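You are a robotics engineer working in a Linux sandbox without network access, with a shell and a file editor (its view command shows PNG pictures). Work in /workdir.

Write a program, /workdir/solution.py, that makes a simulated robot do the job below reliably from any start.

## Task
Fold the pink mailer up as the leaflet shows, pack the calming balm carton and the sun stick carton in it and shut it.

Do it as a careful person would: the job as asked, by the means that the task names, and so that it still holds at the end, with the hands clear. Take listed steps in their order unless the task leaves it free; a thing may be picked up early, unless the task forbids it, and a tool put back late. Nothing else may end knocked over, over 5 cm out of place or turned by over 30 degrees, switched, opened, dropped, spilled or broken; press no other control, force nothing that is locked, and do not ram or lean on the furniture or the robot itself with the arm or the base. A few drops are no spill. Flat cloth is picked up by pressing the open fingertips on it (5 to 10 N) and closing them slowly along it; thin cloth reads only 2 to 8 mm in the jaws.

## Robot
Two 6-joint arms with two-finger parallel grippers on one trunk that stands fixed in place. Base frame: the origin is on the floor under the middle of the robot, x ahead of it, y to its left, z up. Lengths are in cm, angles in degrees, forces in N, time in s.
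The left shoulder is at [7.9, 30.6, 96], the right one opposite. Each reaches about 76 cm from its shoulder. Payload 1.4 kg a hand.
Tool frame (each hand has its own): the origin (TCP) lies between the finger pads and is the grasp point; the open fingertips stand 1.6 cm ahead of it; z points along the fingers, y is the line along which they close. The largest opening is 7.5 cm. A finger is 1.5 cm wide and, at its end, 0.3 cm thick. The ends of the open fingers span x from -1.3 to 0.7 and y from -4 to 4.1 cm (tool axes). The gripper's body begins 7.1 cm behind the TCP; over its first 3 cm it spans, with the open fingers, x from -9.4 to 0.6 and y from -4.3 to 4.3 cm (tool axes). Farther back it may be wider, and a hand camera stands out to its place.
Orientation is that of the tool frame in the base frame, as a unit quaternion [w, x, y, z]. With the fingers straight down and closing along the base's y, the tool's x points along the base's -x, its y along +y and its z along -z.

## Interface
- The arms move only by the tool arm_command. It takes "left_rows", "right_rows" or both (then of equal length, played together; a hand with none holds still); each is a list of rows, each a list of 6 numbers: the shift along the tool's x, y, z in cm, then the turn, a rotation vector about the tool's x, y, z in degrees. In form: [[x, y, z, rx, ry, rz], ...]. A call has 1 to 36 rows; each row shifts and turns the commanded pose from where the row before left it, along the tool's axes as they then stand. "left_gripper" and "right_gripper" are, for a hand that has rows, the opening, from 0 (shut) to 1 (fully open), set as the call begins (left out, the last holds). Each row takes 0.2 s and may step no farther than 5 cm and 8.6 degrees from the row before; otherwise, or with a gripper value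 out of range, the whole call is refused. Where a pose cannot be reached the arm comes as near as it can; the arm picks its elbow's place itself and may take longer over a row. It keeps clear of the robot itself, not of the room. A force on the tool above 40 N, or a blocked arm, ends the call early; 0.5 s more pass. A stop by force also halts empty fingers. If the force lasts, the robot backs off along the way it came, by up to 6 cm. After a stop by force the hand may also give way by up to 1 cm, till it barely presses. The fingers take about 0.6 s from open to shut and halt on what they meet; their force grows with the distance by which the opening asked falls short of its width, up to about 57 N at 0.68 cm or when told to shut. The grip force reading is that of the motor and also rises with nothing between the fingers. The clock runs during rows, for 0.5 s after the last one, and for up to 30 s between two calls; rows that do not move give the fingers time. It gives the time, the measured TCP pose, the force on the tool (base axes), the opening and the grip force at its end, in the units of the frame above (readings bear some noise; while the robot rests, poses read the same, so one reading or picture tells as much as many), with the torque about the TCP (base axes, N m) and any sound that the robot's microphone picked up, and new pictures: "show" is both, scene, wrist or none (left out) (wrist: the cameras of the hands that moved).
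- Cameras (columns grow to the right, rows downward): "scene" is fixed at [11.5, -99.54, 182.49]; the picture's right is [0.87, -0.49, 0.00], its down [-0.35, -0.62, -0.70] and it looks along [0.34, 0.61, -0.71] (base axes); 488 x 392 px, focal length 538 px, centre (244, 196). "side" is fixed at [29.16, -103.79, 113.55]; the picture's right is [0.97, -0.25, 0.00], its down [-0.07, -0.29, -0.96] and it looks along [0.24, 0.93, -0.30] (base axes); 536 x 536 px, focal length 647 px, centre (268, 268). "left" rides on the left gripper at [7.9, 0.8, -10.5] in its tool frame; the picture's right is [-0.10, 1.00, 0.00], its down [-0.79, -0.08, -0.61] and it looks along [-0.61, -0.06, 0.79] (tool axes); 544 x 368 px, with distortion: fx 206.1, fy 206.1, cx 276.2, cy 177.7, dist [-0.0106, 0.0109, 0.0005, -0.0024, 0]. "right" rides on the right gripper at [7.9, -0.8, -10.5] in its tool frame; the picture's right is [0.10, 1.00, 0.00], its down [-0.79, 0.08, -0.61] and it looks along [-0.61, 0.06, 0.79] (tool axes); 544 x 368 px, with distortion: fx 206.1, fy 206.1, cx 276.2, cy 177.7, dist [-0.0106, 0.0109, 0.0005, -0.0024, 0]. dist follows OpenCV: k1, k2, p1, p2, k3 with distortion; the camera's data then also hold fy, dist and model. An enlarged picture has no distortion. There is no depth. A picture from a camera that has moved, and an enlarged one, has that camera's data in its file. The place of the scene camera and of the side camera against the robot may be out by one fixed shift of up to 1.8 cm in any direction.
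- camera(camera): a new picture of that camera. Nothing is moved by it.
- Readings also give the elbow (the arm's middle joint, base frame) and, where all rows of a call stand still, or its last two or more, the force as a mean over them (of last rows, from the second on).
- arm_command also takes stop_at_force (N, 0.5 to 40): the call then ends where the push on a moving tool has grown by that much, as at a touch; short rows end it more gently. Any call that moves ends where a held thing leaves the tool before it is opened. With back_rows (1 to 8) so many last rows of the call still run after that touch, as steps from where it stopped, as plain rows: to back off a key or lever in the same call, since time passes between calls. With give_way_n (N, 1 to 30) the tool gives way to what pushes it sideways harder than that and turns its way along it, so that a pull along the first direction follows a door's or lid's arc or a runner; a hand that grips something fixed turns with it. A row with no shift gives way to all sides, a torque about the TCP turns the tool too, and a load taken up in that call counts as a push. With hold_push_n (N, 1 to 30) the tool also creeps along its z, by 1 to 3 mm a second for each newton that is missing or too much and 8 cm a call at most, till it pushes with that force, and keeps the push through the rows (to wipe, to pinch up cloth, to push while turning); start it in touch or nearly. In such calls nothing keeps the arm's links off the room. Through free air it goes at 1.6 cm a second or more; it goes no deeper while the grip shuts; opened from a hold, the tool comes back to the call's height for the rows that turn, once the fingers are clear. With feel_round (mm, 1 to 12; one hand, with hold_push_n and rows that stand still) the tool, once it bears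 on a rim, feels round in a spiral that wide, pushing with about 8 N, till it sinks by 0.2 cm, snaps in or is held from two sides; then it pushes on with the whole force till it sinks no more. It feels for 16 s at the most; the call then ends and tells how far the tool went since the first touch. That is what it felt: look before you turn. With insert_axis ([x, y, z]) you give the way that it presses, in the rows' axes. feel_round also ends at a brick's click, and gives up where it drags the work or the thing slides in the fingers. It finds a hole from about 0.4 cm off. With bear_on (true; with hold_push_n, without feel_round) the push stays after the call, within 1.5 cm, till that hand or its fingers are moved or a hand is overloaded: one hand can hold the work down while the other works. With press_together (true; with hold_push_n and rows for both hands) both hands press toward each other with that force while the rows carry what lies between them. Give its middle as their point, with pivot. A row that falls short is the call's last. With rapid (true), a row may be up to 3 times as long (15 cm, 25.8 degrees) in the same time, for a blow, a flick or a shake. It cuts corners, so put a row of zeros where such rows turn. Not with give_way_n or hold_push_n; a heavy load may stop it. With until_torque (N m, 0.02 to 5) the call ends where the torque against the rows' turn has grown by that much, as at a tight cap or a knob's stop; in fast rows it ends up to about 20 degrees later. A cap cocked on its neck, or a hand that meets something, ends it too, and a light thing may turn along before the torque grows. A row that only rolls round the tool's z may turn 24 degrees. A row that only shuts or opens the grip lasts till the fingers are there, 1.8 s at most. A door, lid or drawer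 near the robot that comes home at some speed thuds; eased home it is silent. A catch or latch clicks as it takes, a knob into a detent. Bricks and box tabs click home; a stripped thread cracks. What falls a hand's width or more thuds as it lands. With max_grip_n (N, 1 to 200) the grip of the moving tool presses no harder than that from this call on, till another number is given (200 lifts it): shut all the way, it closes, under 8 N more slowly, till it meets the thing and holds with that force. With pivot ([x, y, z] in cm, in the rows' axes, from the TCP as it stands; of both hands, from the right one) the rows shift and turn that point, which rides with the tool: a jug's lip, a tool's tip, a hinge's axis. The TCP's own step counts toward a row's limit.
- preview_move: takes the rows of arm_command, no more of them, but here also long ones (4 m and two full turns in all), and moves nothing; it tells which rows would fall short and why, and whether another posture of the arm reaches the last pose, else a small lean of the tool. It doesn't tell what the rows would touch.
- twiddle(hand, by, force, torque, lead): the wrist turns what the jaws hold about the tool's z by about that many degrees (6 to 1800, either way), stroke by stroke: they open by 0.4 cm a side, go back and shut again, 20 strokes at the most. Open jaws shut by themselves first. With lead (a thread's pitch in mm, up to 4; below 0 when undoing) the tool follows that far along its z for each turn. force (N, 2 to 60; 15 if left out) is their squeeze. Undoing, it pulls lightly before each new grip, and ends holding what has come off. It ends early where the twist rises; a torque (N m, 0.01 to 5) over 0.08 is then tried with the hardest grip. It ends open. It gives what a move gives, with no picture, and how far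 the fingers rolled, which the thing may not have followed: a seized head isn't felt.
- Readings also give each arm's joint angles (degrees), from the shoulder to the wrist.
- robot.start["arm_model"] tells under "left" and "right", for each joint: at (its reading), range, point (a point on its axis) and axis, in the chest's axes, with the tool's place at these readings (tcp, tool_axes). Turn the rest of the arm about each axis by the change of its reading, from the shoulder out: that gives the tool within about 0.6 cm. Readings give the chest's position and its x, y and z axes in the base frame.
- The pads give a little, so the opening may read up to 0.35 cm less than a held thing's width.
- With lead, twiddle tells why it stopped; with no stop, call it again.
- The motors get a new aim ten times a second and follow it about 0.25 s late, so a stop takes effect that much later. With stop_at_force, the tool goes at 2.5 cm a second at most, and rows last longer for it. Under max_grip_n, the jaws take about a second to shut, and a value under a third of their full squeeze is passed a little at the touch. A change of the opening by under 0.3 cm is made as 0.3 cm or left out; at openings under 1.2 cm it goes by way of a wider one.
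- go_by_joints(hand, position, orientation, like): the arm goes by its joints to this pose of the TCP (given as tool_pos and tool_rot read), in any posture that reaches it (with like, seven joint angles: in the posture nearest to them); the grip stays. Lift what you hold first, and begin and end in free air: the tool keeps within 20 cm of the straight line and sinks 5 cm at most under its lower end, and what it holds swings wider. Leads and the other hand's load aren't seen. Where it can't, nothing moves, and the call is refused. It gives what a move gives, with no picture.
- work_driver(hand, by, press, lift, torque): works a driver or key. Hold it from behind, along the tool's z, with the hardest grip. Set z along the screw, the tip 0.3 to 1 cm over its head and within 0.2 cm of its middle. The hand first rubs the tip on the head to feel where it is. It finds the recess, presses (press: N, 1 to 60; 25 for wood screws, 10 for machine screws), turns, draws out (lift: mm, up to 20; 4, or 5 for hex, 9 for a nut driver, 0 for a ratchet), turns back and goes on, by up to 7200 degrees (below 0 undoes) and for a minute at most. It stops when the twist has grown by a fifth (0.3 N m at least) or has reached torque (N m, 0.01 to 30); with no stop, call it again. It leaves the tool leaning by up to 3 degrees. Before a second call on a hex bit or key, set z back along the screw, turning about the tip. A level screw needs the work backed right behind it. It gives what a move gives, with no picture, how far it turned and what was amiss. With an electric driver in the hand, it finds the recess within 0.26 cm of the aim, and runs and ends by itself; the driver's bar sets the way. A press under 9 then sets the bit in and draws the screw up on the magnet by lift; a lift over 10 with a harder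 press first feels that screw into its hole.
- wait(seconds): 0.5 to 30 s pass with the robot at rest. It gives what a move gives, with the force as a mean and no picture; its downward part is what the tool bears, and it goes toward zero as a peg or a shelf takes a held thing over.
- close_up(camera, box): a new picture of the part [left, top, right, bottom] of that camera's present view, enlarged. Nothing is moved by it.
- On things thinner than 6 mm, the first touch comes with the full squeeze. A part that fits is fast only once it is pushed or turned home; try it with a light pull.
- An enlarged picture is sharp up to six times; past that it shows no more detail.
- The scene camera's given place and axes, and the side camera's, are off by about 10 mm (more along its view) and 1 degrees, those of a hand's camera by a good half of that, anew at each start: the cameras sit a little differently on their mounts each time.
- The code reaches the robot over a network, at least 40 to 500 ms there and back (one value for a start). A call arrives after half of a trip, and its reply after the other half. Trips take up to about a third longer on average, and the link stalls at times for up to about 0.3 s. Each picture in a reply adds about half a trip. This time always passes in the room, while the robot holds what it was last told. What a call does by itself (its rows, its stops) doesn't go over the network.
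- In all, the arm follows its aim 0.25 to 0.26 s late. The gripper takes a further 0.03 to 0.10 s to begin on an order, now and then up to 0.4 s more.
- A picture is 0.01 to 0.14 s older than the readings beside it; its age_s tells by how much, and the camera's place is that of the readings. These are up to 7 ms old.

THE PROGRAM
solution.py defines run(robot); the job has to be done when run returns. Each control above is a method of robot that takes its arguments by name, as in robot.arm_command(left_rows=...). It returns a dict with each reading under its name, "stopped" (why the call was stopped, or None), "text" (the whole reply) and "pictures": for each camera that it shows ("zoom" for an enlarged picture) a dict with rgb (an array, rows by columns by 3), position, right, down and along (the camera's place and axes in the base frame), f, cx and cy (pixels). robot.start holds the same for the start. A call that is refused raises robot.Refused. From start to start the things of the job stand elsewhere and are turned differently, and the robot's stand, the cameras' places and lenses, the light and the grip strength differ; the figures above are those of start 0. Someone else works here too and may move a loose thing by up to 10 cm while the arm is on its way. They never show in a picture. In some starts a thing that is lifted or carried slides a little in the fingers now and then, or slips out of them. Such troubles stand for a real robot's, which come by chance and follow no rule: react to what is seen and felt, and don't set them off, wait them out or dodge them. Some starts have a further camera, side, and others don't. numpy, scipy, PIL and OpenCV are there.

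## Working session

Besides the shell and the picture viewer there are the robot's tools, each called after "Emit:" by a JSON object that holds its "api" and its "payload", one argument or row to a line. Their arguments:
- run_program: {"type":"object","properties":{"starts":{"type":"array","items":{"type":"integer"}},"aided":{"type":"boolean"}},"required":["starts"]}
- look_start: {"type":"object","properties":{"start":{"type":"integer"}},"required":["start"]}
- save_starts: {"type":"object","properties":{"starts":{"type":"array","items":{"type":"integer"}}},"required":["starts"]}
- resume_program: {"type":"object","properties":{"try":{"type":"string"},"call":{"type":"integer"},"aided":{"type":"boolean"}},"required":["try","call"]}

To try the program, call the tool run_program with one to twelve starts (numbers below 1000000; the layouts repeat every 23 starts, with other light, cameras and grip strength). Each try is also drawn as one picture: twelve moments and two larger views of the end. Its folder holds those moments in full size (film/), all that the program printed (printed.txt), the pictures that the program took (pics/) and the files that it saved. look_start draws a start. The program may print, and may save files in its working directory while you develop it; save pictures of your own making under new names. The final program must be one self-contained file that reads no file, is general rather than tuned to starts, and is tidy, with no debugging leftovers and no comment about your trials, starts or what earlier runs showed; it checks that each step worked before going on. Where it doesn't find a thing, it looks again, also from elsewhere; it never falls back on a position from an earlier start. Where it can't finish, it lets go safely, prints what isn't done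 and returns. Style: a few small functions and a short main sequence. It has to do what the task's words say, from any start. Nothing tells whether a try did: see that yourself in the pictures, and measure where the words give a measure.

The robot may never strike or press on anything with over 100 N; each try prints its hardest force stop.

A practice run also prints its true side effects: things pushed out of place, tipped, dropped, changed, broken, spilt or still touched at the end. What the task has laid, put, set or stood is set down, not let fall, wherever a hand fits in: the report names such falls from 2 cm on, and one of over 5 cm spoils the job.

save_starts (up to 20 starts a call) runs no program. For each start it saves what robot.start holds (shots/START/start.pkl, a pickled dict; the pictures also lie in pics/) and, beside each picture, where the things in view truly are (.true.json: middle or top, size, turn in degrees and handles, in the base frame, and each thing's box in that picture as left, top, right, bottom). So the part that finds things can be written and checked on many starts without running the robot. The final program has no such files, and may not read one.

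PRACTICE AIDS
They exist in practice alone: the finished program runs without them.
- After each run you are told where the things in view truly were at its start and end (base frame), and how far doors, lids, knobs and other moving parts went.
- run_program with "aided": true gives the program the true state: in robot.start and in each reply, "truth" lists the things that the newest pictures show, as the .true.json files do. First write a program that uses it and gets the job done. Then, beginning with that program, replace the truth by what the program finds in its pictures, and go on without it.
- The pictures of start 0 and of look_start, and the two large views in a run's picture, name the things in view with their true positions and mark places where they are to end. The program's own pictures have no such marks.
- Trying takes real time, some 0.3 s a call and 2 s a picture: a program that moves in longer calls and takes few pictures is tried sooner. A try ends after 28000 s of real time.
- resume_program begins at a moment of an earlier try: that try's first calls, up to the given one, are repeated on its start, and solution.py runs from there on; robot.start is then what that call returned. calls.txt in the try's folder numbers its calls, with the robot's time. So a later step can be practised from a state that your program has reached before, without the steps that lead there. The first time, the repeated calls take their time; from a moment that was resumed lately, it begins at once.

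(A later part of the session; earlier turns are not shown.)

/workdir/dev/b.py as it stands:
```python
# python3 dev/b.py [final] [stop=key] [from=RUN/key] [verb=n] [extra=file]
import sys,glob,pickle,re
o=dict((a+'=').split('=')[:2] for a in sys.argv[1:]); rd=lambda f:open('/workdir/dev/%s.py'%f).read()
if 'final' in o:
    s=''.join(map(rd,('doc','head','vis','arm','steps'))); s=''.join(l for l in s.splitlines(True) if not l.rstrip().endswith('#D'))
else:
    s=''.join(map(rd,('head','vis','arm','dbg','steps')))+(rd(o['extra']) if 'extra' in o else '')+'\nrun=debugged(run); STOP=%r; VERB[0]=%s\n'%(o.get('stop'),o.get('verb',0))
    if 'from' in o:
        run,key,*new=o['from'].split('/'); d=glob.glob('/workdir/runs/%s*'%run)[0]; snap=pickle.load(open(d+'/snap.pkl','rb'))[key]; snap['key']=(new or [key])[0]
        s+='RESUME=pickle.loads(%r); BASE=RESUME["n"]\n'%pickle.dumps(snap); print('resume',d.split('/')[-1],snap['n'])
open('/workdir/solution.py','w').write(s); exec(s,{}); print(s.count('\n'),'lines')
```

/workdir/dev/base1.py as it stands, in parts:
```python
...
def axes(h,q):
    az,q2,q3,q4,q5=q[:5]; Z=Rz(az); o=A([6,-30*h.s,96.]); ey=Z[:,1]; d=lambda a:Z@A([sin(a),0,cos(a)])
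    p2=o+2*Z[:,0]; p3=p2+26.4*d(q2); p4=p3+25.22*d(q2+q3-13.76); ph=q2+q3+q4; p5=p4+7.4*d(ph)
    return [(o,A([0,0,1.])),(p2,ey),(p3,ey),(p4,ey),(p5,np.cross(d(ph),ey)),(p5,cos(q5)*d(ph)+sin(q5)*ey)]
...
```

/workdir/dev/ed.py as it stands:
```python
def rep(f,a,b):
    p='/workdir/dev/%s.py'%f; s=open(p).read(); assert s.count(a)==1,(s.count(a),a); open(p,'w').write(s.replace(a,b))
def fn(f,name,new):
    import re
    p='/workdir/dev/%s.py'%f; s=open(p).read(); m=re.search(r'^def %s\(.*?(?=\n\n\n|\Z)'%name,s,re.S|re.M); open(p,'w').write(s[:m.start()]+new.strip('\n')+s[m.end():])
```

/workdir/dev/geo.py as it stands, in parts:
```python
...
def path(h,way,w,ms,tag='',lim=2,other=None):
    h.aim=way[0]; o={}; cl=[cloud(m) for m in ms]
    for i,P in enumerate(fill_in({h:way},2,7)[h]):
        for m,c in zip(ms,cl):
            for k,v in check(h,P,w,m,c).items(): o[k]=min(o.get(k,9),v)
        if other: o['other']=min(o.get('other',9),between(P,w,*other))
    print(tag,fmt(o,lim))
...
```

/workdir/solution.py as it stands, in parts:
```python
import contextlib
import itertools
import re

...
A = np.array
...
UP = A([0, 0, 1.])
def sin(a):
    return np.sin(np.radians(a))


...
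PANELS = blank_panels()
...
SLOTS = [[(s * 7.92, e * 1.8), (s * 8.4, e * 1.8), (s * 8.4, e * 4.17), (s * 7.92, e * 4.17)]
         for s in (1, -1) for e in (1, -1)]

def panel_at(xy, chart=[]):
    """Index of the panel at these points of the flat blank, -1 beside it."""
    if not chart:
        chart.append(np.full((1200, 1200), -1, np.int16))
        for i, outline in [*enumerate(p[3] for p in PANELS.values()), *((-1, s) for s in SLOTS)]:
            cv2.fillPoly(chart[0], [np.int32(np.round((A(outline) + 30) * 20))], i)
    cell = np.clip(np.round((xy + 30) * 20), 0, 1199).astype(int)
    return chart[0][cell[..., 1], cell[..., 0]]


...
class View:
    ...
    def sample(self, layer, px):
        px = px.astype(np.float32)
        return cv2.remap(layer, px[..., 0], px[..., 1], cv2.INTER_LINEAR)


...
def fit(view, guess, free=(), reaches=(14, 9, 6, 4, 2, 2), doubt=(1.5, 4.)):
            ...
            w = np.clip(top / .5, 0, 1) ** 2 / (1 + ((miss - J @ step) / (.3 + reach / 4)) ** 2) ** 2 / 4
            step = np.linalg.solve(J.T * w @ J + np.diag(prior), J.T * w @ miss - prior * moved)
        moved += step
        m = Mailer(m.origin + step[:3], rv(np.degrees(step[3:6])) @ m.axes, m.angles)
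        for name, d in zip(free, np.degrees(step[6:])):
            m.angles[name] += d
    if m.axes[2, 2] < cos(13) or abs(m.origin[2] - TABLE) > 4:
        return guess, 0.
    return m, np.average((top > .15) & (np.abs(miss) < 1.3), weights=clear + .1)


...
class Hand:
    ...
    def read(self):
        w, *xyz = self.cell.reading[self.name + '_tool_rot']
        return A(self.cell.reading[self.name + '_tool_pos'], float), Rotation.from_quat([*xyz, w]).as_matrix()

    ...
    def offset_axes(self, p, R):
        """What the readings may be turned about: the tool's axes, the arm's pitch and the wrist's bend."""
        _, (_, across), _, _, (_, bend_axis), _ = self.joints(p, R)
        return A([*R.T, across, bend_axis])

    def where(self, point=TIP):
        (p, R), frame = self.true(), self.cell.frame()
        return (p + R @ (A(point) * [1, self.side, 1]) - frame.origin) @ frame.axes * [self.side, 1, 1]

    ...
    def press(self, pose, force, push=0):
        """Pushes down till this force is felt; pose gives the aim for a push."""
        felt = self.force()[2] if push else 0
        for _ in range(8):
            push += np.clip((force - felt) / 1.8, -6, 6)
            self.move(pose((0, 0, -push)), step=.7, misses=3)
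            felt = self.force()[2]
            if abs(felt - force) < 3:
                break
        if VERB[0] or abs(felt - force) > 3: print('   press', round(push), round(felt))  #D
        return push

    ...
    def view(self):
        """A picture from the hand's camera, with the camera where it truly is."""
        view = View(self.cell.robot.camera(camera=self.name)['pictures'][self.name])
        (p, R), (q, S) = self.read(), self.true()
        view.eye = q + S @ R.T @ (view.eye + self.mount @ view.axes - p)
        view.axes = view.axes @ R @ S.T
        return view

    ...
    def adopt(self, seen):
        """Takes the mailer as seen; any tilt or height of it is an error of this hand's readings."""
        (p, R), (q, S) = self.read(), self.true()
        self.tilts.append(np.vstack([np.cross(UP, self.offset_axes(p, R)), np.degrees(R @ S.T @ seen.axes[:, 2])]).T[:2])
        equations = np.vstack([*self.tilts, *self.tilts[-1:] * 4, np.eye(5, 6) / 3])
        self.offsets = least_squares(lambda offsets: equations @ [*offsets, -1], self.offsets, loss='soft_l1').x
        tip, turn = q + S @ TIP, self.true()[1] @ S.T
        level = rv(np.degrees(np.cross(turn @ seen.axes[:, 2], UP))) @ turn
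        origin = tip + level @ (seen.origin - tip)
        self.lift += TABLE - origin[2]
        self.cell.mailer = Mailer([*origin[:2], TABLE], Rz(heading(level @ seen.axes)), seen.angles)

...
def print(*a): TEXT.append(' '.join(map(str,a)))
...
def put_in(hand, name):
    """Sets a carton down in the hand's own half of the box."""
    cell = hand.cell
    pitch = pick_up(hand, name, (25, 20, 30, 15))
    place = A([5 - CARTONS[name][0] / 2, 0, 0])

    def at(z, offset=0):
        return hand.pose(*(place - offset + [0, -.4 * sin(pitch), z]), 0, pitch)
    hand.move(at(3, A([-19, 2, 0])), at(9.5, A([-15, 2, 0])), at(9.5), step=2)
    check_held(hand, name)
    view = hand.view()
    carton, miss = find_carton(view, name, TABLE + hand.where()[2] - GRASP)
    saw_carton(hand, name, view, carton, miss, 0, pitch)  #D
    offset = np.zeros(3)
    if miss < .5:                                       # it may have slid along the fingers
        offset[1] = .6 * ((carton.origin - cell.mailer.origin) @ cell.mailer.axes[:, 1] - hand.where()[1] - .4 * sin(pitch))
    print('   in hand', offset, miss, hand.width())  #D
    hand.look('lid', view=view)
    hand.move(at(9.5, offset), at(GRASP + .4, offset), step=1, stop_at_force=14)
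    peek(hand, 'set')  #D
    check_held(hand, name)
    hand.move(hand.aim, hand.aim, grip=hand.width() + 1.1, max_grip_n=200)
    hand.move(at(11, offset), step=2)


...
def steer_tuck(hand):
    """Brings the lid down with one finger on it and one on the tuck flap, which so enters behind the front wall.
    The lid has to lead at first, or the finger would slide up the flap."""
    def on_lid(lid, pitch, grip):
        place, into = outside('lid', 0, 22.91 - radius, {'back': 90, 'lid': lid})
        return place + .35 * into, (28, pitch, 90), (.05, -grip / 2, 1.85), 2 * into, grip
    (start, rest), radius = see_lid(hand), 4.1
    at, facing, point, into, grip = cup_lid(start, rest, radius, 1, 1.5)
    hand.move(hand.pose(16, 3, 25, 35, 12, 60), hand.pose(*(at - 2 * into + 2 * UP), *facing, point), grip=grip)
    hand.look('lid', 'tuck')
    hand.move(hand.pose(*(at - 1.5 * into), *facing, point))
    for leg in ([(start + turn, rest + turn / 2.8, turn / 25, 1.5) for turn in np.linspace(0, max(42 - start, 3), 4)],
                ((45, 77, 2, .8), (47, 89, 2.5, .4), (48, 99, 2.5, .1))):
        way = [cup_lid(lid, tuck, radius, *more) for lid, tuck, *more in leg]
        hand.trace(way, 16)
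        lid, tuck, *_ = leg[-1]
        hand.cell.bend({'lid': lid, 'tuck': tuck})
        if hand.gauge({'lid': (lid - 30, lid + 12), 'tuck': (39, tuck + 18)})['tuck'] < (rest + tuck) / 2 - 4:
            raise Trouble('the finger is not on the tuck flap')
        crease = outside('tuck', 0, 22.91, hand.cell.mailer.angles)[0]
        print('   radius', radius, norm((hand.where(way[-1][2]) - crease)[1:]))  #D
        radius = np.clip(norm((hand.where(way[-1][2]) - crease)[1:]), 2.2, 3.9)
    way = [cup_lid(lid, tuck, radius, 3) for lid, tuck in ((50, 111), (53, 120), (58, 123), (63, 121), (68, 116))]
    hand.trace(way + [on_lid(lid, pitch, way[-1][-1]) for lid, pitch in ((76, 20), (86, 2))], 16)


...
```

```bash
cd /workdir && cat > /tmp/e2.py <<'EOF'
import sys; sys.path.insert(0,'/workdir/dev')
from ed import *
rep('vis',"""    return m, np.average((top > .15) & (np.abs(miss) < 1.3), weights=clear + .1)
""","""    glare = view.sample(view.rgb[..., 1], (px - 3 * normal)[None])[0] > 215
    return m, np.average((top > .15) & (np.abs(miss) < 1.3), weights=(clear + .1) * np.where(glare, .25, 1))
""")
rep('arm',"""            push += np.clip((force - felt) / 1.8, -6, 6)
""","""            push = min(push + np.clip((force - felt) / 1.8, -6, 6), 27)
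""")
rep('arm',"""        self.tilts.append(np.vstack([np.cross(UP, self.offset_axes(p, R)), np.degrees(R @ S.T @ seen.axes[:, 2])]).T[:2])
""","""        tilt = np.degrees(R @ S.T @ seen.axes[:, 2])
        self.tilts.append(np.vstack([np.cross(UP, self.offset_axes(p, R)), tilt]).T[:2])
""")
rep('steps',"""        offset[1] = .6 * ((carton.origin - cell.mailer.origin) @ cell.mailer.axes[:, 1] - hand.where()[1] - .4 * sin(pitch))
""","""        ahead = (carton.origin - cell.mailer.origin) @ cell.mailer.axes[:, 1]
        offset[1] = .6 * (ahead - hand.where()[1] - .4 * sin(pitch))
""")
rep('vis',"""def panel_at(xy, chart=[]):
    \"\"\"Index of the panel at these points of the flat blank, -1 beside it.\"\"\"
    if not chart:
        chart.append(np.full((1200, 1200), -1, np.int16))
        for i, outline in [*enumerate(p[3] for p in PANELS.values()), *((-1, s) for s in SLOTS)]:
            cv2.fillPoly(chart[0], [np.int32(np.round((A(outline) + 30) * 20))], i)
    cell = np.clip(np.round((xy + 30) * 20), 0, 1199).astype(int)
    return chart[0][cell[..., 1], cell[..., 0]]
""","""@functools.cache
def panel_chart():
    chart = np.full((1200, 1200), -1, np.int16)
    for i, outline in [*enumerate(p[3] for p in PANELS.values()), *((-1, s) for s in SLOTS)]:
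        cv2.fillPoly(chart, [np.int32(np.round((A(outline) + 30) * 20))], i)
    return chart


def panel_at(xy):
    \"\"\"Index of the panel at these points of the flat blank, -1 beside it.\"\"\"
    cell = np.clip(np.round((xy + 30) * 20), 0, 1199).astype(int)
    return panel_chart()[cell[..., 1], cell[..., 0]]
""")
rep('head',"import contextlib\n","import contextlib\nimport functools\n")
rep('steps',"""        lid, tuck, *_ = leg[-1]
""","""        lid, tuck = leg[-1][:2]
""")
EOF
python3 /tmp/e2.py; python3 --version; python3 dev/b.py final; awk 'length>120{print FILENAME": "FNR": "length}' solution.py; python3 - <<'EOF'
import ast,collections
src=open('/workdir/solution.py').read(); t=ast.parse(src)
loads=collections.Counter(n.id for n in ast.walk(t) if isinstance(n,ast.Name) and isinstance(n.ctx,ast.Load))
attrs=collections.Counter(n.attr for n in ast.walk(t) if isinstance(n,ast.Attribute))
import builtins
defined=set(dir(builtins))
for n in ast.walk(t):
    if isinstance(n,(ast.FunctionDef,ast.ClassDef)):
        defined.add(n.name)
        if not loads[n.name] and not attrs[n.name]: print('unused def',n.name)
    if isinstance(n,ast.Name) and isinstance(n.ctx,ast.Store): defined.add(n.id)
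    if isinstance(n,ast.arg): defined.add(n.arg)
    if isinstance(n,ast.alias): defined.add((n.asname or n.name).split('.')[0])
    if isinstance(n,ast.ExceptHandler) and n.name: defined.add(n.name)
    if isinstance(n,ast.FunctionDef):
        st={m.id for m in ast.walk(n) if isinstance(m,ast.Name) and isinstance(m.ctx,ast.Store)}|{a.arg for a in ast.walk(n.args) if isinstance(a,ast.arg)}
        ld={m.id for m in ast.walk(n) if isinstance(m,ast.Name) and isinstance(m.ctx,ast.Load)}
        if st-ld-{'_','self'}: print(n.name,'unused',st-ld-{'_'})
print('undefined',[k for k in loads if k not in defined])
for n in t.body:
    if isinstance(n,ast.Assign):
        for m in ast.walk(n):
            if isinstance(m,ast.Name) and isinstance(m.ctx,ast.Store) and not loads[m.id]: print('unused const',m.id)
EOF
```

```text
Python 3.13.15
1373 lines
unused def run
unused def __init__
unused def __init__
unused def __init__
unused def __init__
undefined []
```

```bash
cd /workdir && python3 dev/b.py extra=xq && for f in steps arm vis head; do cp dev/$f.py dev/${f}_117.py; done
```

```text
1508 lines
```

Emit:
{"api": "run_program", "payload": {
  "starts": [102,103,104,105,106,107,108,109,110,111,112,113],
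  "aided": true
}}

```text
start 102: the program ran to its end; ended at 1022 s after 581 calls; force stops 0; side effects: none; picture: runs/117_start102/film.png
truly, at the start (base frame, cm): pink mailer middle [48.5, -1.3, 74.1], turned -46.0 degrees; calming balm carton middle [49.6, 35.8, 74.9], turned -91.0 degrees; pink mailer inside top [48.8, -1.0, 74.3], turned -46.0 degrees; sun stick carton middle [47.9, -31.0, 74.9], turned 12.0 degrees; pink mailer left inner wall middle [35.5, 12.4, 74.1], turned to 0.0 degrees (shut 90.0, open 0.0); pink mailer left wall top middle [37.9, 9.9, 74.1], turned to 0.0 degrees (shut 90.0, open 0.0); pink mailer left outer wall middle [40.3, 7.4, 74.1], turned to -0.0 degrees (shut 90.0, open 0.0); pink mailer front wall middle [42.2, -7.3, 74.1], turned to 0.0 degrees (shut 90.0, open 0.0); pink mailer left front ear middle [34.7, 0.7, 74.1], turned to -0.0 degrees (shut 90.0, open 0.0); pink mailer left back ear middle [47.2, 12.7, 74.1], turned to 0.0 degrees (shut 90.0, open 0.0); pink mailer right front ear middle [49.8, -15.2, 74.1], turned to -0.0 degrees (shut 90.0, open 0.0); pink mailer left lid wing middle [54.3, 18.0, 74.1], turned to 0.0 degrees (shut 90.0, open 0.0); pink mailer back wall middle [54.9, 4.8, 74.1], turned to -0.0 degrees (shut 90.0, open 0.0); pink mailer right outer wall middle [56.8, -10.0, 74.1], turned to -0.0 degrees (shut 90.0, open 0.0); pink mailer lid middle [61.2, 10.7, 74.1], turned to -0.0 degrees (shut 90.0, open 0.0); pink mailer right wall top middle [59.2, -12.5, 74.1], turned to 0.0 degrees (shut 90.0, open 0.0)
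truly, at the end (base frame, cm): pink mailer middle [40.2, -1.4, 74.1], turned -90.0 degrees; calming balm carton middle [40.7, 1.5, 75.2], turned -90.0 degrees; pink mailer inside top [40.6, -1.4, 74.3], turned -90.0 degrees; sun stick carton middle [41.0, -4.6, 75.2], turned 89.0 degrees; pink mailer right wall top middle [40.2, -9.9, 80.4], turned to 92.6 degrees (shut 90.0, open 0.0); pink mailer right front ear middle [37.0, -9.9, 77.2], turned to 89.5 degrees (shut 90.0, open 0.0); pink mailer right outer wall middle [40.2, -10.2, 77.3], turned to 89.6 degrees (shut 90.0, open 0.0); pink mailer left wall top middle [40.3, 7.1, 80.4], turned to 91.9 degrees (shut 90.0, open 0.0); pink mailer right inner wall middle [40.2, -9.5, 77.3], turned to 86.8 degrees (shut 90.0, open 0.0); pink mailer right lid wing middle [40.3, -8.9, 77.9], turned to 95.0 degrees (shut 90.0, open 0.0); pink mailer left front ear middle [37.1, 7.1, 77.2], turned to 89.5 degrees (shut 90.0, open 0.0); pink mailer right back ear middle [43.3, -9.9, 77.1], turned to 89.5 degrees (shut 90.0, open 0.0); pink mailer left outer wall middle [40.3, 7.5, 77.3], turned to 89.6 degrees (shut 90.0, open 0.0); pink mailer left inner wall middle [40.3, 6.8, 77.3], turned to 87.4 degrees (shut 90.0, open 0.0); pink mailer left lid wing middle [40.4, 6.1, 77.9], turned to 94.9 degrees (shut 90.0, open 0.0); pink mailer left back ear middle [43.3, 7.1, 77.1], turned to 89.5 degrees (shut 90.0, open 0.0)
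truly, parts that move: pink mailer left inner wall turns from 90 (shut) to 0 (open) degrees: 0 at the start, 0 to 120.4 on the way, 87.4 at the end; pink mailer left wall top turns from 90 (shut) to 0 (open) degrees: 0 at the start, 0 to 99.3 on the way, 91.9 at the end; pink mailer left outer wall turns from 90 (shut) to 0 (open) degrees: -0 at the start, -0 to 90.5 on the way, 89.6 at the end; pink mailer front wall turns from 90 (shut) to 0 (open) degrees: 0 at the start, 0 to 131.9 on the way, 89.3 at the end; pink mailer left front ear turns from 90 (shut) to 0 (open) degrees: -0 at the start, -0 to 169.2 on the way, 89.5 at the end; pink mailer left back ear turns from 90 (shut) to 0 (open) degrees: 0 at the start, -68.1 to 168.1 on the way, 89.5 at the end; pink mailer right front ear turns from 90 (shut) to 0 (open) degrees: -0 at the start, -0 to 169.9 on the way, 89.5 at the end; pink mailer left lid wing turns from 90 (shut) to 0 (open) degrees: 0 at the start, 0 to 172 on the way, 94.9 at the end
581  t=1021 lG=95 rG=95 lFE=90 rFE=90 lBE=90 rBE=90 lO=90 lW=92 lI=87 rO=90 rW=93 rI=87 
The mailer is packed and shut.

start 103: the program ran to its end; ended at 842 s after 485 calls; force stops 0; side effects: none; picture: runs/117_start103/film.png
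truly, at the start (base frame, cm): pink mailer middle [45.9, -5.5, 74.1], turned -165.0 degrees; calming balm carton middle [54.1, 27.4, 74.9], turned -15.0 degrees; pink mailer inside top [46.0, -5.9, 74.3], turned -165.0 degrees; sun stick carton middle [30.7, -30.5, 74.9], turned 38.0 degrees; pink mailer right back ear middle [37.5, -16.7, 74.1], turned to 0.0 degrees (shut 90.0, open 0.0); pink mailer right outer wall middle [34.3, -8.6, 74.1], turned to -0.0 degrees (shut 90.0, open 0.0); pink mailer right front ear middle [33.0, 0.0, 74.1], turned to -0.0 degrees (shut 90.0, open 0.0); pink mailer right wall top middle [30.9, -9.5, 74.1], turned to 0.0 degrees (shut 90.0, open 0.0); pink mailer right lid wing middle [40.8, -25.0, 74.1], turned to 0.0 degrees (shut 90.0, open 0.0); pink mailer right inner wall middle [27.6, -10.4, 74.1], turned to 0.0 degrees (shut 90.0, open 0.0); pink mailer front wall middle [43.6, 3.0, 74.1], turned to 0.0 degrees (shut 90.0, open 0.0); pink mailer back wall middle [48.2, -14.0, 74.1], turned to -0.0 degrees (shut 90.0, open 0.0); pink mailer lid middle [50.5, -22.3, 74.1], turned to -0.0 degrees (shut 90.0, open 0.0); pink mailer tuck flap middle [52.6, -30.3, 74.1], turned to -0.0 degrees (shut 90.0, open 0.0); pink mailer left front ear middle [54.2, 5.8, 74.1], turned to -0.0 degrees (shut 90.0, open 0.0); pink mailer left back ear middle [58.8, -11.0, 74.1], turned to 0.0 degrees (shut 90.0, open 0.0)
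truly, at the end (base frame, cm): pink mailer middle [40.2, -1.5, 74.1], turned -92.0 degrees; calming balm carton middle [40.4, 1.7, 75.2], turned -93.0 degrees; pink mailer inside top [40.6, -1.5, 74.3], turned -92.0 degrees; sun stick carton middle [40.5, -4.8, 75.2], turned 88.0 degrees; pink mailer right wall top middle [39.9, -10.0, 80.4], turned to 93.5 degrees (shut 90.0, open 0.0); pink mailer right front ear middle [36.7, -9.9, 77.2], turned to 89.5 degrees (shut 90.0, open 0.0); pink mailer right outer wall middle [39.9, -10.3, 77.3], turned to 89.6 degrees (shut 90.0, open 0.0); pink mailer right inner wall middle [39.9, -9.6, 77.3], turned to 85.8 degrees (shut 90.0, open 0.0); pink mailer right lid wing middle [40.0, -9.0, 77.9], turned to 94.6 degrees (shut 90.0, open 0.0); pink mailer left wall top middle [40.5, 7.0, 80.4], turned to 92.7 degrees (shut 90.0, open 0.0); pink mailer right back ear middle [43.0, -10.1, 77.1], turned to 89.5 degrees (shut 90.0, open 0.0); pink mailer left front ear middle [37.3, 7.2, 77.2], turned to 89.5 degrees (shut 90.0, open 0.0); pink mailer left outer wall middle [40.5, 7.4, 77.3], turned to 89.6 degrees (shut 90.0, open 0.0); pink mailer left inner wall middle [40.5, 6.7, 77.3], turned to 86.6 degrees (shut 90.0, open 0.0); pink mailer left lid wing middle [40.6, 6.0, 77.9], turned to 94.9 degrees (shut 90.0, open 0.0); pink mailer left back ear middle [43.6, 6.9, 77.1], turned to 89.5 degrees (shut 90.0, open 0.0)
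truly, parts that move: pink mailer right back ear turns from 90 (shut) to 0 (open) degrees: 0 at the start, -77.1 to 166.7 on the way, 89.5 at the end; pink mailer right outer wall turns from 90 (shut) to 0 (open) degrees: -0 at the start, -0 to 90.4 on the way, 89.6 at the end; pink mailer right front ear turns from 90 (shut) to 0 (open) degrees: -0 at the start, -0 to 169.7 on the way, 89.5 at the end; pink mailer right wall top turns from 90 (shut) to 0 (open) degrees: 0 at the start, -0.1 to 94.7 on the way, 93.5 at the end; pink mailer right lid wing turns from 90 (shut) to 0 (open) degrees: 0 at the start, -1.5 to 172 on the way, 94.6 at the end; pink mailer right inner wall turns from 90 (shut) to 0 (open) degrees: 0 at the start, -0.1 to 119.1 on the way, 85.8 at the end; pink mailer front wall turns from 90 (shut) to 0 (open) degrees: 0 at the start, 0 to 133.5 on the way, 89.2 at the end; pink mailer back wall turns from 90 (shut) to 0 (open) degrees: -0 at the start, -0 to 160.7 on the way, 91.2 at the end
485  t=842 lG=95 rG=95 lFE=90 rFE=90 lBE=90 rBE=90 lO=90 lW=93 lI=87 rO=90 rW=94 rI=86 
The mailer is packed and shut.

start 104: the program ran to its end; ended at 1013 s after 506 calls; force stops 1, the hardest at 45 N; side effects: none; picture: runs/117_start104/film.png
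truly, at the start (base frame, cm): pink mailer middle [35.8, 9.5, 74.1], turned -95.0 degrees; calming balm carton middle [51.1, 34.7, 74.9], turned -69.0 degrees; pink mailer inside top [36.2, 9.5, 74.3], turned -95.0 degrees; sun stick carton middle [46.0, -22.2, 74.9], turned 49.0 degrees; pink mailer right inner wall middle [34.1, -9.3, 74.1], turned to 0.0 degrees (shut 90.0, open 0.0); pink mailer right wall top middle [34.4, -5.9, 74.1], turned to 0.0 degrees (shut 90.0, open 0.0); pink mailer right outer wall middle [34.7, -2.4, 74.1], turned to -0.0 degrees (shut 90.0, open 0.0); pink mailer right front ear middle [26.2, -0.7, 74.1], turned to -0.0 degrees (shut 90.0, open 0.0); pink mailer right back ear middle [43.4, -2.2, 74.1], turned to 0.0 degrees (shut 90.0, open 0.0); pink mailer front wall middle [27.1, 10.3, 74.1], turned to 0.0 degrees (shut 90.0, open 0.0); pink mailer back wall middle [44.6, 8.7, 74.1], turned to -0.0 degrees (shut 90.0, open 0.0); pink mailer right lid wing middle [52.3, -2.0, 74.1], turned to 0.0 degrees (shut 90.0, open 0.0); pink mailer lid middle [53.2, 8.0, 74.1], turned to -0.0 degrees (shut 90.0, open 0.0); pink mailer left front ear middle [28.1, 21.3, 74.1], turned to -0.0 degrees (shut 90.0, open 0.0); pink mailer left outer wall middle [36.9, 21.5, 74.1], turned to -0.0 degrees (shut 90.0, open 0.0); pink mailer left back ear middle [45.4, 19.7, 74.1], turned to 0.0 degrees (shut 90.0, open 0.0)
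truly, at the end (base frame, cm): pink mailer middle [39.6, -1.3, 74.1], turned -92.0 degrees; calming balm carton middle [40.1, 1.6, 75.2], turned -93.0 degrees; pink mailer inside top [40.0, -1.3, 74.3], turned -92.0 degrees; sun stick carton middle [40.1, -4.5, 75.2], turned 88.0 degrees; pink mailer right wall top middle [39.4, -9.8, 80.4], turned to 92.7 degrees (shut 90.0, open 0.0); pink mailer right front ear middle [36.2, -9.7, 77.2], turned to 89.5 degrees (shut 90.0, open 0.0); pink mailer right outer wall middle [39.3, -10.1, 77.3], turned to 89.6 degrees (shut 90.0, open 0.0); pink mailer right inner wall middle [39.4, -9.4, 77.3], turned to 86.6 degrees (shut 90.0, open 0.0); pink mailer right lid wing middle [39.5, -8.8, 77.9], turned to 95.3 degrees (shut 90.0, open 0.0); pink mailer left wall top middle [39.9, 7.2, 80.4], turned to 93.9 degrees (shut 90.0, open 0.0); pink mailer right back ear middle [42.4, -9.9, 77.1], turned to 89.5 degrees (shut 90.0, open 0.0); pink mailer left front ear middle [36.7, 7.3, 77.2], turned to 89.5 degrees (shut 90.0, open 0.0); pink mailer left outer wall middle [39.9, 7.6, 77.3], turned to 89.6 degrees (shut 90.0, open 0.0); pink mailer left inner wall middle [39.9, 6.9, 77.3], turned to 85.4 degrees (shut 90.0, open 0.0); pink mailer left lid wing middle [40.0, 6.2, 77.9], turned to 95.4 degrees (shut 90.0, open 0.0); pink mailer left back ear middle [43.0, 7.1, 77.1], turned to 89.5 degrees (shut 90.0, open 0.0)
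truly, parts that move: pink mailer right inner wall turns from 90 (shut) to 0 (open) degrees: 0 at the start, 0 to 119.5 on the way, 86.6 at the end; pink mailer right wall top turns from 90 (shut) to 0 (open) degrees: 0 at the start, 0 to 93.8 on the way, 92.7 at the end; pink mailer right outer wall turns from 90 (shut) to 0 (open) degrees: -0 at the start, -0 to 90.4 on the way, 89.6 at the end; pink mailer right front ear turns from 90 (shut) to 0 (open) degrees: -0 at the start, -0 to 168.8 on the way, 89.5 at the end; pink mailer right back ear turns from 90 (shut) to 0 (open) degrees: 0 at the start, -78.2 to 167.4 on the way, 89.5 at the end; pink mailer front wall turns from 90 (shut) to 0 (open) degrees: 0 at the start, 0 to 134 on the way, 89.3 at the end; pink mailer back wall turns from 90 (shut) to 0 (open) degrees: -0 at the start, -0 to 161 on the way, 91.1 at the end; pink mailer right lid wing turns from 90 (shut) to 0 (open) degrees: 0 at the start, 0 to 172 on the way, 95.3 at the end
506  t=1012 lG=95 rG=95 lFE=90 rFE=90 lBE=90 rBE=90 lO=90 lW=94 lI=85 rO=90 rW=93 rI=87 
The mailer is packed and shut.

start 105: the program ran to its end; ended at 879 s after 517 calls; force stops 0; side effects: none; picture: runs/117_start105/film.png
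truly, at the start (base frame, cm): pink mailer middle [38.0, -6.7, 74.1], turned -104.0 degrees; calming balm carton middle [44.3, 21.7, 74.9], turned 158.0 degrees; pink mailer inside top [38.4, -6.8, 74.3], turned -104.0 degrees; sun stick carton middle [53.9, -29.7, 74.9], turned 46.0 degrees; pink mailer right inner wall middle [33.6, -25.1, 74.1], turned to 0.0 degrees (shut 90.0, open 0.0); pink mailer left inner wall middle [42.4, 11.7, 74.1], turned to 0.0 degrees (shut 90.0, open 0.0); pink mailer right wall top middle [34.4, -21.8, 74.1], turned to 0.0 degrees (shut 90.0, open 0.0); pink mailer left wall top middle [41.6, 8.3, 74.1], turned to 0.0 degrees (shut 90.0, open 0.0); pink mailer left front ear middle [32.2, 6.0, 74.1], turned to -0.0 degrees (shut 90.0, open 0.0); pink mailer right outer wall middle [35.2, -18.4, 74.1], turned to -0.0 degrees (shut 90.0, open 0.0); pink mailer right front ear middle [27.0, -15.4, 74.1], turned to -0.0 degrees (shut 90.0, open 0.0)
truly, at the end (base frame, cm): pink mailer middle [41.1, -1.2, 74.1], turned -92.0 degrees; calming balm carton middle [42.1, 1.8, 75.2], turned 87.0 degrees; pink mailer inside top [41.5, -1.2, 74.3], turned -92.0 degrees; sun stick carton middle [41.5, -4.1, 75.2], turned 87.0 degrees; pink mailer right wall top middle [40.8, -9.7, 80.4], turned to 93.3 degrees (shut 90.0, open 0.0); pink mailer right front ear middle [37.6, -9.6, 77.2], turned to 89.5 degrees (shut 90.0, open 0.0); pink mailer right outer wall middle [40.7, -10.0, 77.3], turned to 89.6 degrees (shut 90.0, open 0.0); pink mailer right inner wall middle [40.8, -9.3, 77.3], turned to 86.0 degrees (shut 90.0, open 0.0); pink mailer right lid wing middle [40.9, -8.7, 77.9], turned to 94.6 degrees (shut 90.0, open 0.0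); pink mailer left wall top middle [41.4, 7.3, 80.4], turned to 93.4 degrees (shut 90.0, open 0.0); pink mailer left front ear middle [38.2, 7.4, 77.2], turned to 89.5 degrees (shut 90.0, open 0.0); pink mailer right back ear middle [43.8, -9.8, 77.1], turned to 89.5 degrees (shut 90.0, open 0.0); pink mailer left outer wall middle [41.4, 7.7, 77.3], turned to 89.6 degrees (shut 90.0, open 0.0); pink mailer left inner wall middle [41.4, 7.0, 77.3], turned to 86.0 degrees (shut 90.0, open 0.0); pink mailer left lid wing middle [41.4, 6.3, 77.9], turned to 94.6 degrees (shut 90.0, open 0.0); pink mailer left back ear middle [44.4, 7.2, 77.1], turned to 89.5 degrees (shut 90.0, open 0.0)
truly, parts that move: pink mailer right inner wall turns from 90 (shut) to 0 (open) degrees: 0 at the start, 0 to 119 on the way, 86 at the end; pink mailer left inner wall turns from 90 (shut) to 0 (open) degrees: 0 at the start, 0 to 114.4 on the way, 86 at the end; pink mailer right wall top turns from 90 (shut) to 0 (open) degrees: 0 at the start, 0 to 95 on the way, 93.3 at the end; pink mailer left wall top turns from 90 (shut) to 0 (open) degrees: 0 at the start, 0 to 99.3 on the way, 93.4 at the end; pink mailer left front ear turns from 90 (shut) to 0 (open) degrees: -0 at the start, -0 to 166.2 on the way, 89.5 at the end; pink mailer right outer wall turns from 90 (shut) to 0 (open) degrees: -0 at the start, -0 to 90.4 on the way, 89.6 at the end; pink mailer right front ear turns from 90 (shut) to 0 (open) degrees: -0 at the start, -0 to 167.8 on the way, 89.5 at the end; pink mailer front wall turns from 90 (shut) to 0 (open) degrees: 0 at the start, 0 to 130.6 on the way, 89.2 at the end
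517  t=879 lG=95 rG=95 lFE=90 rFE=90 lBE=90 rBE=90 lO=90 lW=93 lI=86 rO=90 rW=93 rI=86 
The mailer is packed and shut.

start 106: the program ran to its end; ended at 917 s after 521 calls; force stops 0; side effects: none; picture: runs/117_start106/film.png
truly, at the start (base frame, cm): pink mailer middle [47.9, 2.0, 74.1], turned 27.0 degrees; calming balm carton middle [47.5, 35.8, 74.9], turned -109.0 degrees; pink mailer inside top [47.7, 2.4, 74.3], turned 27.0 degrees; sun stick carton middle [40.5, -36.7, 74.9], turned -160.0 degrees; pink mailer left inner wall middle [31.0, -6.5, 74.1], turned to 0.0 degrees (shut 90.0, open 0.0); pink mailer left wall top middle [34.0, -5.0, 74.1], turned to -0.0 degrees (shut 90.0, open 0.0); pink mailer left outer wall middle [37.2, -3.4, 74.1], turned to -0.0 degrees (shut 90.0, open 0.0); pink mailer left front ear middle [42.0, -10.7, 74.1], turned to -0.0 degrees (shut 90.0, open 0.0); pink mailer left back ear middle [34.1, 4.8, 74.1], turned to 0.0 degrees (shut 90.0, open 0.0); pink mailer left lid wing middle [31.0, 13.1, 74.1], turned to 0.0 degrees (shut 90.0, open 0.0); pink mailer lid middle [40.0, 17.6, 74.1], turned to -0.0 degrees (shut 90.0, open 0.0); pink mailer tuck flap middle [36.3, 24.9, 74.1], turned to -0.0 degrees (shut 90.0, open 0.0); pink mailer front wall middle [51.8, -5.8, 74.1], turned to 0.0 degrees (shut 90.0, open 0.0); pink mailer back wall middle [43.9, 9.9, 74.1], turned to -0.0 degrees (shut 90.0, open 0.0); pink mailer right lid wing middle [48.9, 22.1, 74.1], turned to 0.0 degrees (shut 90.0, open 0.0); pink mailer right back ear middle [53.8, 14.7, 74.1], turned to 0.0 degrees (shut 90.0, open 0.0)
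truly, at the end (base frame, cm): pink mailer middle [40.8, -0.8, 74.1], turned -93.0 degrees; calming balm carton middle [41.9, 1.8, 75.2], turned -93.0 degrees; pink mailer inside top [41.2, -0.8, 74.3], turned -93.0 degrees; sun stick carton middle [41.2, -4.1, 75.2], turned -92.0 degrees; pink mailer right wall top middle [40.3, -9.3, 80.4], turned to 93.4 degrees (shut 90.0, open 0.0); pink mailer right front ear middle [37.2, -9.1, 77.2], turned to 89.5 degrees (shut 90.0, open 0.0); pink mailer right outer wall middle [40.3, -9.6, 77.3], turned to 89.6 degrees (shut 90.0, open 0.0); pink mailer left wall top middle [41.2, 7.7, 80.4], turned to 91.2 degrees (shut 90.0, open 0.0); pink mailer right lid wing middle [40.5, -8.5, 77.9], turned to 89.0 degrees (shut 90.0, open 0.0); pink mailer right inner wall middle [40.3, -8.9, 77.3], turned to 86.0 degrees (shut 90.0, open 0.0); pink mailer left front ear middle [38.1, 7.9, 77.2], turned to 89.5 degrees (shut 90.0, open 0.0); pink mailer right back ear middle [43.4, -9.5, 77.1], turned to 89.5 degrees (shut 90.0, open 0.0); pink mailer left outer wall middle [41.2, 8.0, 77.3], turned to 89.6 degrees (shut 90.0, open 0.0); pink mailer left inner wall middle [41.2, 7.3, 77.3], turned to 88.1 degrees (shut 90.0, open 0.0); pink mailer left lid wing middle [41.3, 6.7, 77.9], turned to 94.8 degrees (shut 90.0, open 0.0); pink mailer left back ear middle [44.3, 7.5, 77.1], turned to 89.5 degrees (shut 90.0, open 0.0)
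truly, parts that move: pink mailer left inner wall turns from 90 (shut) to 0 (open) degrees: 0 at the start, 0 to 110.5 on the way, 88.1 at the end; pink mailer left wall top turns from 90 (shut) to 0 (open) degrees: -0 at the start, -0 to 99 on the way, 91.2 at the end; pink mailer left outer wall turns from 90 (shut) to 0 (open) degrees: -0 at the start, -0 to 90.5 on the way, 89.6 at the end; pink mailer left front ear turns from 90 (shut) to 0 (open) degrees: -0 at the start, -0 to 168.6 on the way, 89.5 at the end; pink mailer left back ear turns from 90 (shut) to 0 (open) degrees: 0 at the start, -77.7 to 159 on the way, 89.5 at the end; pink mailer left lid wing turns from 90 (shut) to 0 (open) degrees: 0 at the start, 0 to 172 on the way, 94.8 at the end; pink mailer lid turns from 90 (shut) to 0 (open) degrees: -0 at the start, -62.2 to 91.5 on the way, 91.5 at the end; pink mailer tuck flap turns from 90 (shut) to 0 (open) degrees: -0 at the start, -0 to 127.2 on the way, 88.1 at the end
521  t=916 lG=95 rG=89 lFE=90 rFE=90 lBE=90 rBE=90 lO=90 lW=91 lI=88 rO=90 rW=93 rI=86 
The mailer is packed and shut.

start 107: the program ran to its end; ended at 973 s after 536 calls; force stops 0; side effects: none; picture: runs/117_start107/film.png
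truly, at the start (base frame, cm): pink mailer middle [35.7, 7.8, 74.1], turned -95.0 degrees; calming balm carton middle [44.4, 42.8, 74.9], turned -148.0 degrees; pink mailer inside top [36.1, 7.8, 74.3], turned -95.0 degrees; sun stick carton middle [66.2, -12.6, 74.9], turned 64.0 degrees; pink mailer left inner wall middle [37.3, 26.7, 74.1], turned to 0.0 degrees (shut 90.0, open 0.0); pink mailer right inner wall middle [34.1, -11.0, 74.1], turned to 0.0 degrees (shut 90.0, open 0.0); pink mailer left wall top middle [37.0, 23.3, 74.1], turned to 0.0 degrees (shut 90.0, open 0.0); pink mailer left front ear middle [28.0, 19.5, 74.1], turned to -0.0 degrees (shut 90.0, open 0.0); pink mailer right wall top middle [34.4, -7.6, 74.1], turned to 0.0 degrees (shut 90.0, open 0.0); pink mailer left outer wall middle [36.7, 19.8, 74.1], turned to -0.0 degrees (shut 90.0, open 0.0); pink mailer right outer wall middle [34.7, -4.1, 74.1], turned to -0.0 degrees (shut 90.0, open 0.0)
truly, at the end (base frame, cm): pink mailer middle [40.1, -0.5, 74.1], turned -89.0 degrees; calming balm carton middle [40.0, 2.3, 75.2], turned -91.0 degrees; pink mailer inside top [40.5, -0.5, 74.3], turned -89.0 degrees; sun stick carton middle [40.7, -3.6, 75.2], turned 90.0 degrees; pink mailer right wall top middle [40.3, -9.0, 80.4], turned to 92.8 degrees (shut 90.0, open 0.0); pink mailer left wall top middle [40.0, 8.0, 80.4], turned to 92.9 degrees (shut 90.0, open 0.0); pink mailer right front ear middle [37.1, -9.1, 77.2], turned to 89.5 degrees (shut 90.0, open 0.0); pink mailer left front ear middle [36.8, 7.9, 77.2], turned to 89.5 degrees (shut 90.0, open 0.0); pink mailer right outer wall middle [40.3, -9.4, 77.3], turned to 89.6 degrees (shut 90.0, open 0.0); pink mailer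 left outer wall middle [40.0, 8.3, 77.3], turned to 89.6 degrees (shut 90.0, open 0.0); pink mailer right inner wall middle [40.2, -8.7, 77.3], turned to 86.6 degrees (shut 90.0, open 0.0); pink mailer right lid wing middle [40.3, -8.0, 77.9], turned to 94.8 degrees (shut 90.0, open 0.0); pink mailer left inner wall middle [40.0, 7.6, 77.3], turned to 86.4 degrees (shut 90.0, open 0.0); pink mailer left lid wing middle [40.1, 7.0, 77.9], turned to 94.7 degrees (shut 90.0, open 0.0); pink mailer right back ear middle [43.3, -9.0, 77.1], turned to 89.5 degrees (shut 90.0, open 0.0); pink mailer left back ear middle [43.1, 8.0, 77.1], turned to 89.5 degrees (shut 90.0, open 0.0)
truly, parts that move: pink mailer left inner wall turns from 90 (shut) to 0 (open) degrees: 0 at the start, 0 to 110.5 on the way, 86.4 at the end; pink mailer right inner wall turns from 90 (shut) to 0 (open) degrees: 0 at the start, 0 to 114.5 on the way, 86.6 at the end; pink mailer left wall top turns from 90 (shut) to 0 (open) degrees: 0 at the start, 0 to 99.5 on the way, 92.9 at the end; pink mailer left front ear turns from 90 (shut) to 0 (open) degrees: -0 at the start, -0 to 168.7 on the way, 89.5 at the end; pink mailer right wall top turns from 90 (shut) to 0 (open) degrees: 0 at the start, 0 to 95 on the way, 92.8 at the end; pink mailer left outer wall turns from 90 (shut) to 0 (open) degrees: -0 at the start, -0 to 90.5 on the way, 89.6 at the end; pink mailer right outer wall turns from 90 (shut) to 0 (open) degrees: -0 at the start, -0 to 90.4 on the way, 89.6 at the end; pink mailer front wall turns from 90 (shut) to 0 (open) degrees: 0 at the start, 0 to 133.3 on the way, 89.2 at the end
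536  t=972 lG=95 rG=95 lFE=90 rFE=90 lBE=90 rBE=90 lO=90 lW=93 lI=86 rO=90 rW=93 rI=87 
The mailer is packed and shut.

start 108: the program ran to its end; ended at 912 s after 519 calls; force stops 0; side effects: none; picture: runs/117_start108/film.png
truly, at the start (base frame, cm): pink mailer middle [42.3, 0.9, 74.1], turned -85.0 degrees; calming balm carton middle [46.6, 33.6, 74.9], turned -32.0 degrees; pink mailer inside top [42.7, 1.0, 74.3], turned -85.0 degrees; sun stick carton middle [61.8, -38.6, 74.9], turned 4.0 degrees; pink mailer left front ear middle [32.7, 11.2, 74.1], turned to -0.0 degrees (shut 90.0, open 0.0); pink mailer front wall middle [33.5, 0.2, 74.1], turned to 0.0 degrees (shut 90.0, open 0.0); pink mailer left outer wall middle [41.3, 12.9, 74.1], turned to -0.0 degrees (shut 90.0, open 0.0); pink mailer left wall top middle [41.0, 16.4, 74.1], turned to 0.0 degrees (shut 90.0, open 0.0); pink mailer left inner wall middle [40.7, 19.8, 74.1], turned to 0.0 degrees (shut 90.0, open 0.0); pink mailer left back ear middle [50.0, 12.6, 74.1], turned to 0.0 degrees (shut 90.0, open 0.0); pink mailer right front ear middle [34.6, -10.8, 74.1], turned to -0.0 degrees (shut 90.0, open 0.0); pink mailer back wall middle [51.1, 1.7, 74.1], turned to -0.0 degrees (shut 90.0, open 0.0); pink mailer right wall top middle [43.6, -14.5, 74.1], turned to 0.0 degrees (shut 90.0, open 0.0); pink mailer right inner wall middle [43.9, -17.9, 74.1], turned to 0.0 degrees (shut 90.0, open 0.0); pink mailer right outer wall middle [43.3, -11.0, 74.1], turned to -0.0 degrees (shut 90.0, open 0.0); pink mailer right back ear middle [51.8, -9.3, 74.1], turned to 0.0 degrees (shut 90.0, open 0.0)
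truly, at the end (base frame, cm): pink mailer middle [40.0, -0.4, 74.1], turned -90.0 degrees; calming balm carton middle [39.9, 2.5, 75.2], turned -90.0 degrees; sun stick carton middle [40.9, -3.6, 75.2], turned -90.0 degrees; pink mailer right wall top middle [40.1, -8.9, 80.4], turned to 91.9 degrees (shut 90.0, open 0.0); pink mailer left wall top middle [40.0, 8.1, 80.4], turned to 93.2 degrees (shut 90.0, open 0.0); pink mailer left front ear middle [36.8, 8.1, 77.2], turned to 89.5 degrees (shut 90.0, open 0.0); pink mailer right outer wall middle [40.1, -9.2, 77.3], turned to 89.6 degrees (shut 90.0, open 0.0); pink mailer left outer wall middle [40.0, 8.5, 77.3], turned to 89.6 degrees (shut 90.0, open 0.0); pink mailer right inner wall middle [40.1, -8.5, 77.3], turned to 87.5 degrees (shut 90.0, open 0.0); pink mailer right lid wing middle [40.2, -7.9, 77.9], turned to 95.0 degrees (shut 90.0, open 0.0); pink mailer left inner wall middle [40.0, 7.8, 77.3], turned to 86.1 degrees (shut 90.0, open 0.0); pink mailer left lid wing middle [40.1, 7.1, 77.9], turned to 95.0 degrees (shut 90.0, open 0.0); pink mailer right back ear middle [43.2, -8.9, 77.1], turned to 89.5 degrees (shut 90.0, open 0.0); pink mailer left back ear middle [43.1, 8.1, 77.1], turned to 89.5 degrees (shut 90.0, open 0.0); pink mailer lid middle [40.1, -0.4, 80.2], turned to 91.2 degrees (shut 90.0, open 0.0); pink mailer front wall middle [34.3, -0.4, 77.3], turned to 89.2 degrees (shut 90.0, open 0.0)
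truly, parts that move: pink mailer left front ear turns from 90 (shut) to 0 (open) degrees: -0 at the start, -0 to 166.9 on the way, 89.5 at the end; pink mailer front wall turns from 90 (shut) to 0 (open) degrees: 0 at the start, 0 to 126.1 on the way, 89.2 at the end; pink mailer left outer wall turns from 90 (shut) to 0 (open) degrees: -0 at the start, -0 to 90.5 on the way, 89.6 at the end; pink mailer left wall top turns from 90 (shut) to 0 (open) degrees: 0 at the start, 0 to 99.4 on the way, 93.2 at the end; pink mailer left inner wall turns from 90 (shut) to 0 (open) degrees: 0 at the start, 0 to 112.6 on the way, 86.1 at the end; pink mailer left back ear turns from 90 (shut) to 0 (open) degrees: 0 at the start, -73.8 to 162.5 on the way, 89.5 at the end; pink mailer right front ear turns from 90 (shut) to 0 (open) degrees: -0 at the start, -0 to 167.6 on the way, 89.5 at the end; pink mailer back wall turns from 90 (shut) to 0 (open) degrees: -0 at the start, -0 to 159.7 on the way, 91.2 at the end
519  t=912 F=89 L=91 lG=95 rG=95 lFE=90 lBE=90 rBE=90 lO=90 lW=93 lI=86 rO=90 rW=92 rI=88 
The mailer is packed and shut.

start 109: the program ran to its end; ended at 869 s after 496 calls; force stops 0; side effects: none; picture: runs/117_start109/film.png
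truly, at the start (base frame, cm): pink mailer middle [49.0, -9.5, 74.1], turned 19.0 degrees; calming balm carton middle [30.7, 24.9, 74.9], turned -146.0 degrees; pink mailer inside top [48.9, -9.1, 74.3], turned 19.0 degrees; sun stick carton middle [43.5, -36.8, 74.9], turned 50.0 degrees; pink mailer left lid wing middle [33.8, 3.7, 74.1], turned to 0.0 degrees (shut 90.0, open 0.0); pink mailer left inner wall middle [31.2, -15.7, 74.1], turned to 0.0 degrees (shut 90.0, open 0.0); pink mailer left wall top middle [34.4, -14.6, 74.1], turned to 0.0 degrees (shut 90.0, open 0.0); pink mailer left outer wall middle [37.7, -13.4, 74.1], turned to -0.0 degrees (shut 90.0, open 0.0); pink mailer left back ear middle [35.8, -4.9, 74.1], turned to 0.0 degrees (shut 90.0, open 0.0); pink mailer tuck flap middle [40.5, 14.8, 74.1], turned to -0.0 degrees (shut 90.0, open 0.0); pink mailer lid middle [43.2, 7.0, 74.1], turned to -0.0 degrees (shut 90.0, open 0.0); pink mailer left front ear middle [41.5, -21.3, 74.1], turned to -0.0 degrees (shut 90.0, open 0.0); pink mailer back wall middle [46.1, -1.1, 74.1], turned to -0.0 degrees (shut 90.0, open 0.0); pink mailer front wall middle [51.9, -17.7, 74.1], turned to 0.0 degrees (shut 90.0, open 0.0); pink mailer right lid wing middle [52.7, 10.4, 74.1], turned to 0.0 degrees (shut 90.0, open 0.0); pink mailer right back ear middle [56.5, 2.4, 74.1], turned to 0.0 degrees (shut 90.0, open 0.0)
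truly, at the end (base frame, cm): pink mailer middle [40.3, -1.1, 74.1], turned -93.0 degrees; calming balm carton middle [40.6, 2.0, 75.2], turned -94.0 degrees; pink mailer inside top [40.7, -1.1, 74.3], turned -93.0 degrees; sun stick carton middle [40.8, -4.1, 75.2], turned 88.0 degrees; pink mailer right wall top middle [39.9, -9.6, 80.4], turned to 93.6 degrees (shut 90.0, open 0.0); pink mailer right front ear middle [36.7, -9.4, 77.2], turned to 89.5 degrees (shut 90.0, open 0.0); pink mailer right outer wall middle [39.9, -9.9, 77.3], turned to 89.6 degrees (shut 90.0, open 0.0); pink mailer left wall top middle [40.8, 7.4, 80.4], turned to 93.7 degrees (shut 90.0, open 0.0); pink mailer right lid wing middle [40.0, -8.8, 77.9], turned to 89.0 degrees (shut 90.0, open 0.0); pink mailer right inner wall middle [39.9, -9.2, 77.3], turned to 85.7 degrees (shut 90.0, open 0.0); pink mailer left front ear middle [37.6, 7.6, 77.2], turned to 89.5 degrees (shut 90.0, open 0.0); pink mailer right back ear middle [43.0, -9.7, 77.1], turned to 89.5 degrees (shut 90.0, open 0.0); pink mailer left outer wall middle [40.8, 7.8, 77.3], turned to 89.6 degrees (shut 90.0, open 0.0); pink mailer left inner wall middle [40.8, 7.1, 77.3], turned to 85.7 degrees (shut 90.0, open 0.0); pink mailer left lid wing middle [40.8, 6.4, 77.9], turned to 95.0 degrees (shut 90.0, open 0.0); pink mailer left back ear middle [43.9, 7.3, 77.1], turned to 89.5 degrees (shut 90.0, open 0.0)
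truly, parts that move: pink mailer left lid wing turns from 90 (shut) to 0 (open) degrees: 0 at the start, 0 to 172 on the way, 95 at the end; pink mailer left inner wall turns from 90 (shut) to 0 (open) degrees: 0 at the start, 0 to 115.4 on the way, 85.7 at the end; pink mailer left wall top turns from 90 (shut) to 0 (open) degrees: 0 at the start, -0.1 to 98.5 on the way, 93.7 at the end; pink mailer left outer wall turns from 90 (shut) to 0 (open) degrees: -0 at the start, -0 to 90.5 on the way, 89.6 at the end; pink mailer left back ear turns from 90 (shut) to 0 (open) degrees: 0 at the start, -78.9 to 172 on the way, 89.5 at the end; pink mailer tuck flap turns from 90 (shut) to 0 (open) degrees: -0 at the start, -0 to 120.4 on the way, 88.3 at the end; pink mailer lid turns from 90 (shut) to 0 (open) degrees: -0 at the start, -63.7 to 91.3 on the way, 91.3 at the end; pink mailer left front ear turns from 90 (shut) to 0 (open) degrees: -0 at the start, -0 to 167.9 on the way, 89.5 at the end
496  t=869 lG=95 rG=89 lFE=90 rFE=90 lBE=90 rBE=90 lO=90 lW=94 lI=86 rO=90 rW=94 rI=86 
The mailer is packed and shut.

start 110: the program ran to its end; ended at 910 s after 532 calls; force stops 0; side effects: none; picture: runs/117_start110/film.png
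truly, at the start (base frame, cm): pink mailer middle [33.7, -5.7, 74.1], turned -137.0 degrees; calming balm carton middle [32.8, 38.7, 74.9], turned 3.0 degrees; pink mailer inside top [34.0, -5.9, 74.3], turned -137.0 degrees; sun stick carton middle [31.4, -30.9, 74.9], turned 64.0 degrees; pink mailer right back ear middle [31.6, -19.5, 74.1], turned to 0.0 degrees (shut 90.0, open 0.0); pink mailer right lid wing middle [38.3, -25.3, 74.1], turned to 0.0 degrees (shut 90.0, open 0.0); pink mailer back wall middle [39.7, -12.1, 74.1], turned to -0.0 degrees (shut 90.0, open 0.0); pink mailer lid middle [45.6, -18.4, 74.1], turned to -0.0 degrees (shut 90.0, open 0.0); pink mailer right outer wall middle [24.9, -13.8, 74.1], turned to -0.0 degrees (shut 90.0, open 0.0); pink mailer right wall top middle [22.4, -16.2, 74.1], turned to 0.0 degrees (shut 90.0, open 0.0); pink mailer right inner wall middle [19.9, -18.6, 74.1], turned to 0.0 degrees (shut 90.0, open 0.0); pink mailer tuck flap middle [51.2, -24.4, 74.1], turned to -0.0 degrees (shut 90.0, open 0.0); pink mailer left back ear middle [47.6, -4.5, 74.1], turned to 0.0 degrees (shut 90.0, open 0.0); pink mailer right front ear middle [19.7, -6.8, 74.1], turned to -0.0 degrees (shut 90.0, open 0.0); pink mailer left lid wing middle [52.9, -11.6, 74.1], turned to 0.0 degrees (shut 90.0, open 0.0); pink mailer left front ear middle [35.8, 8.2, 74.1], turned to -0.0 degrees (shut 90.0, open 0.0)
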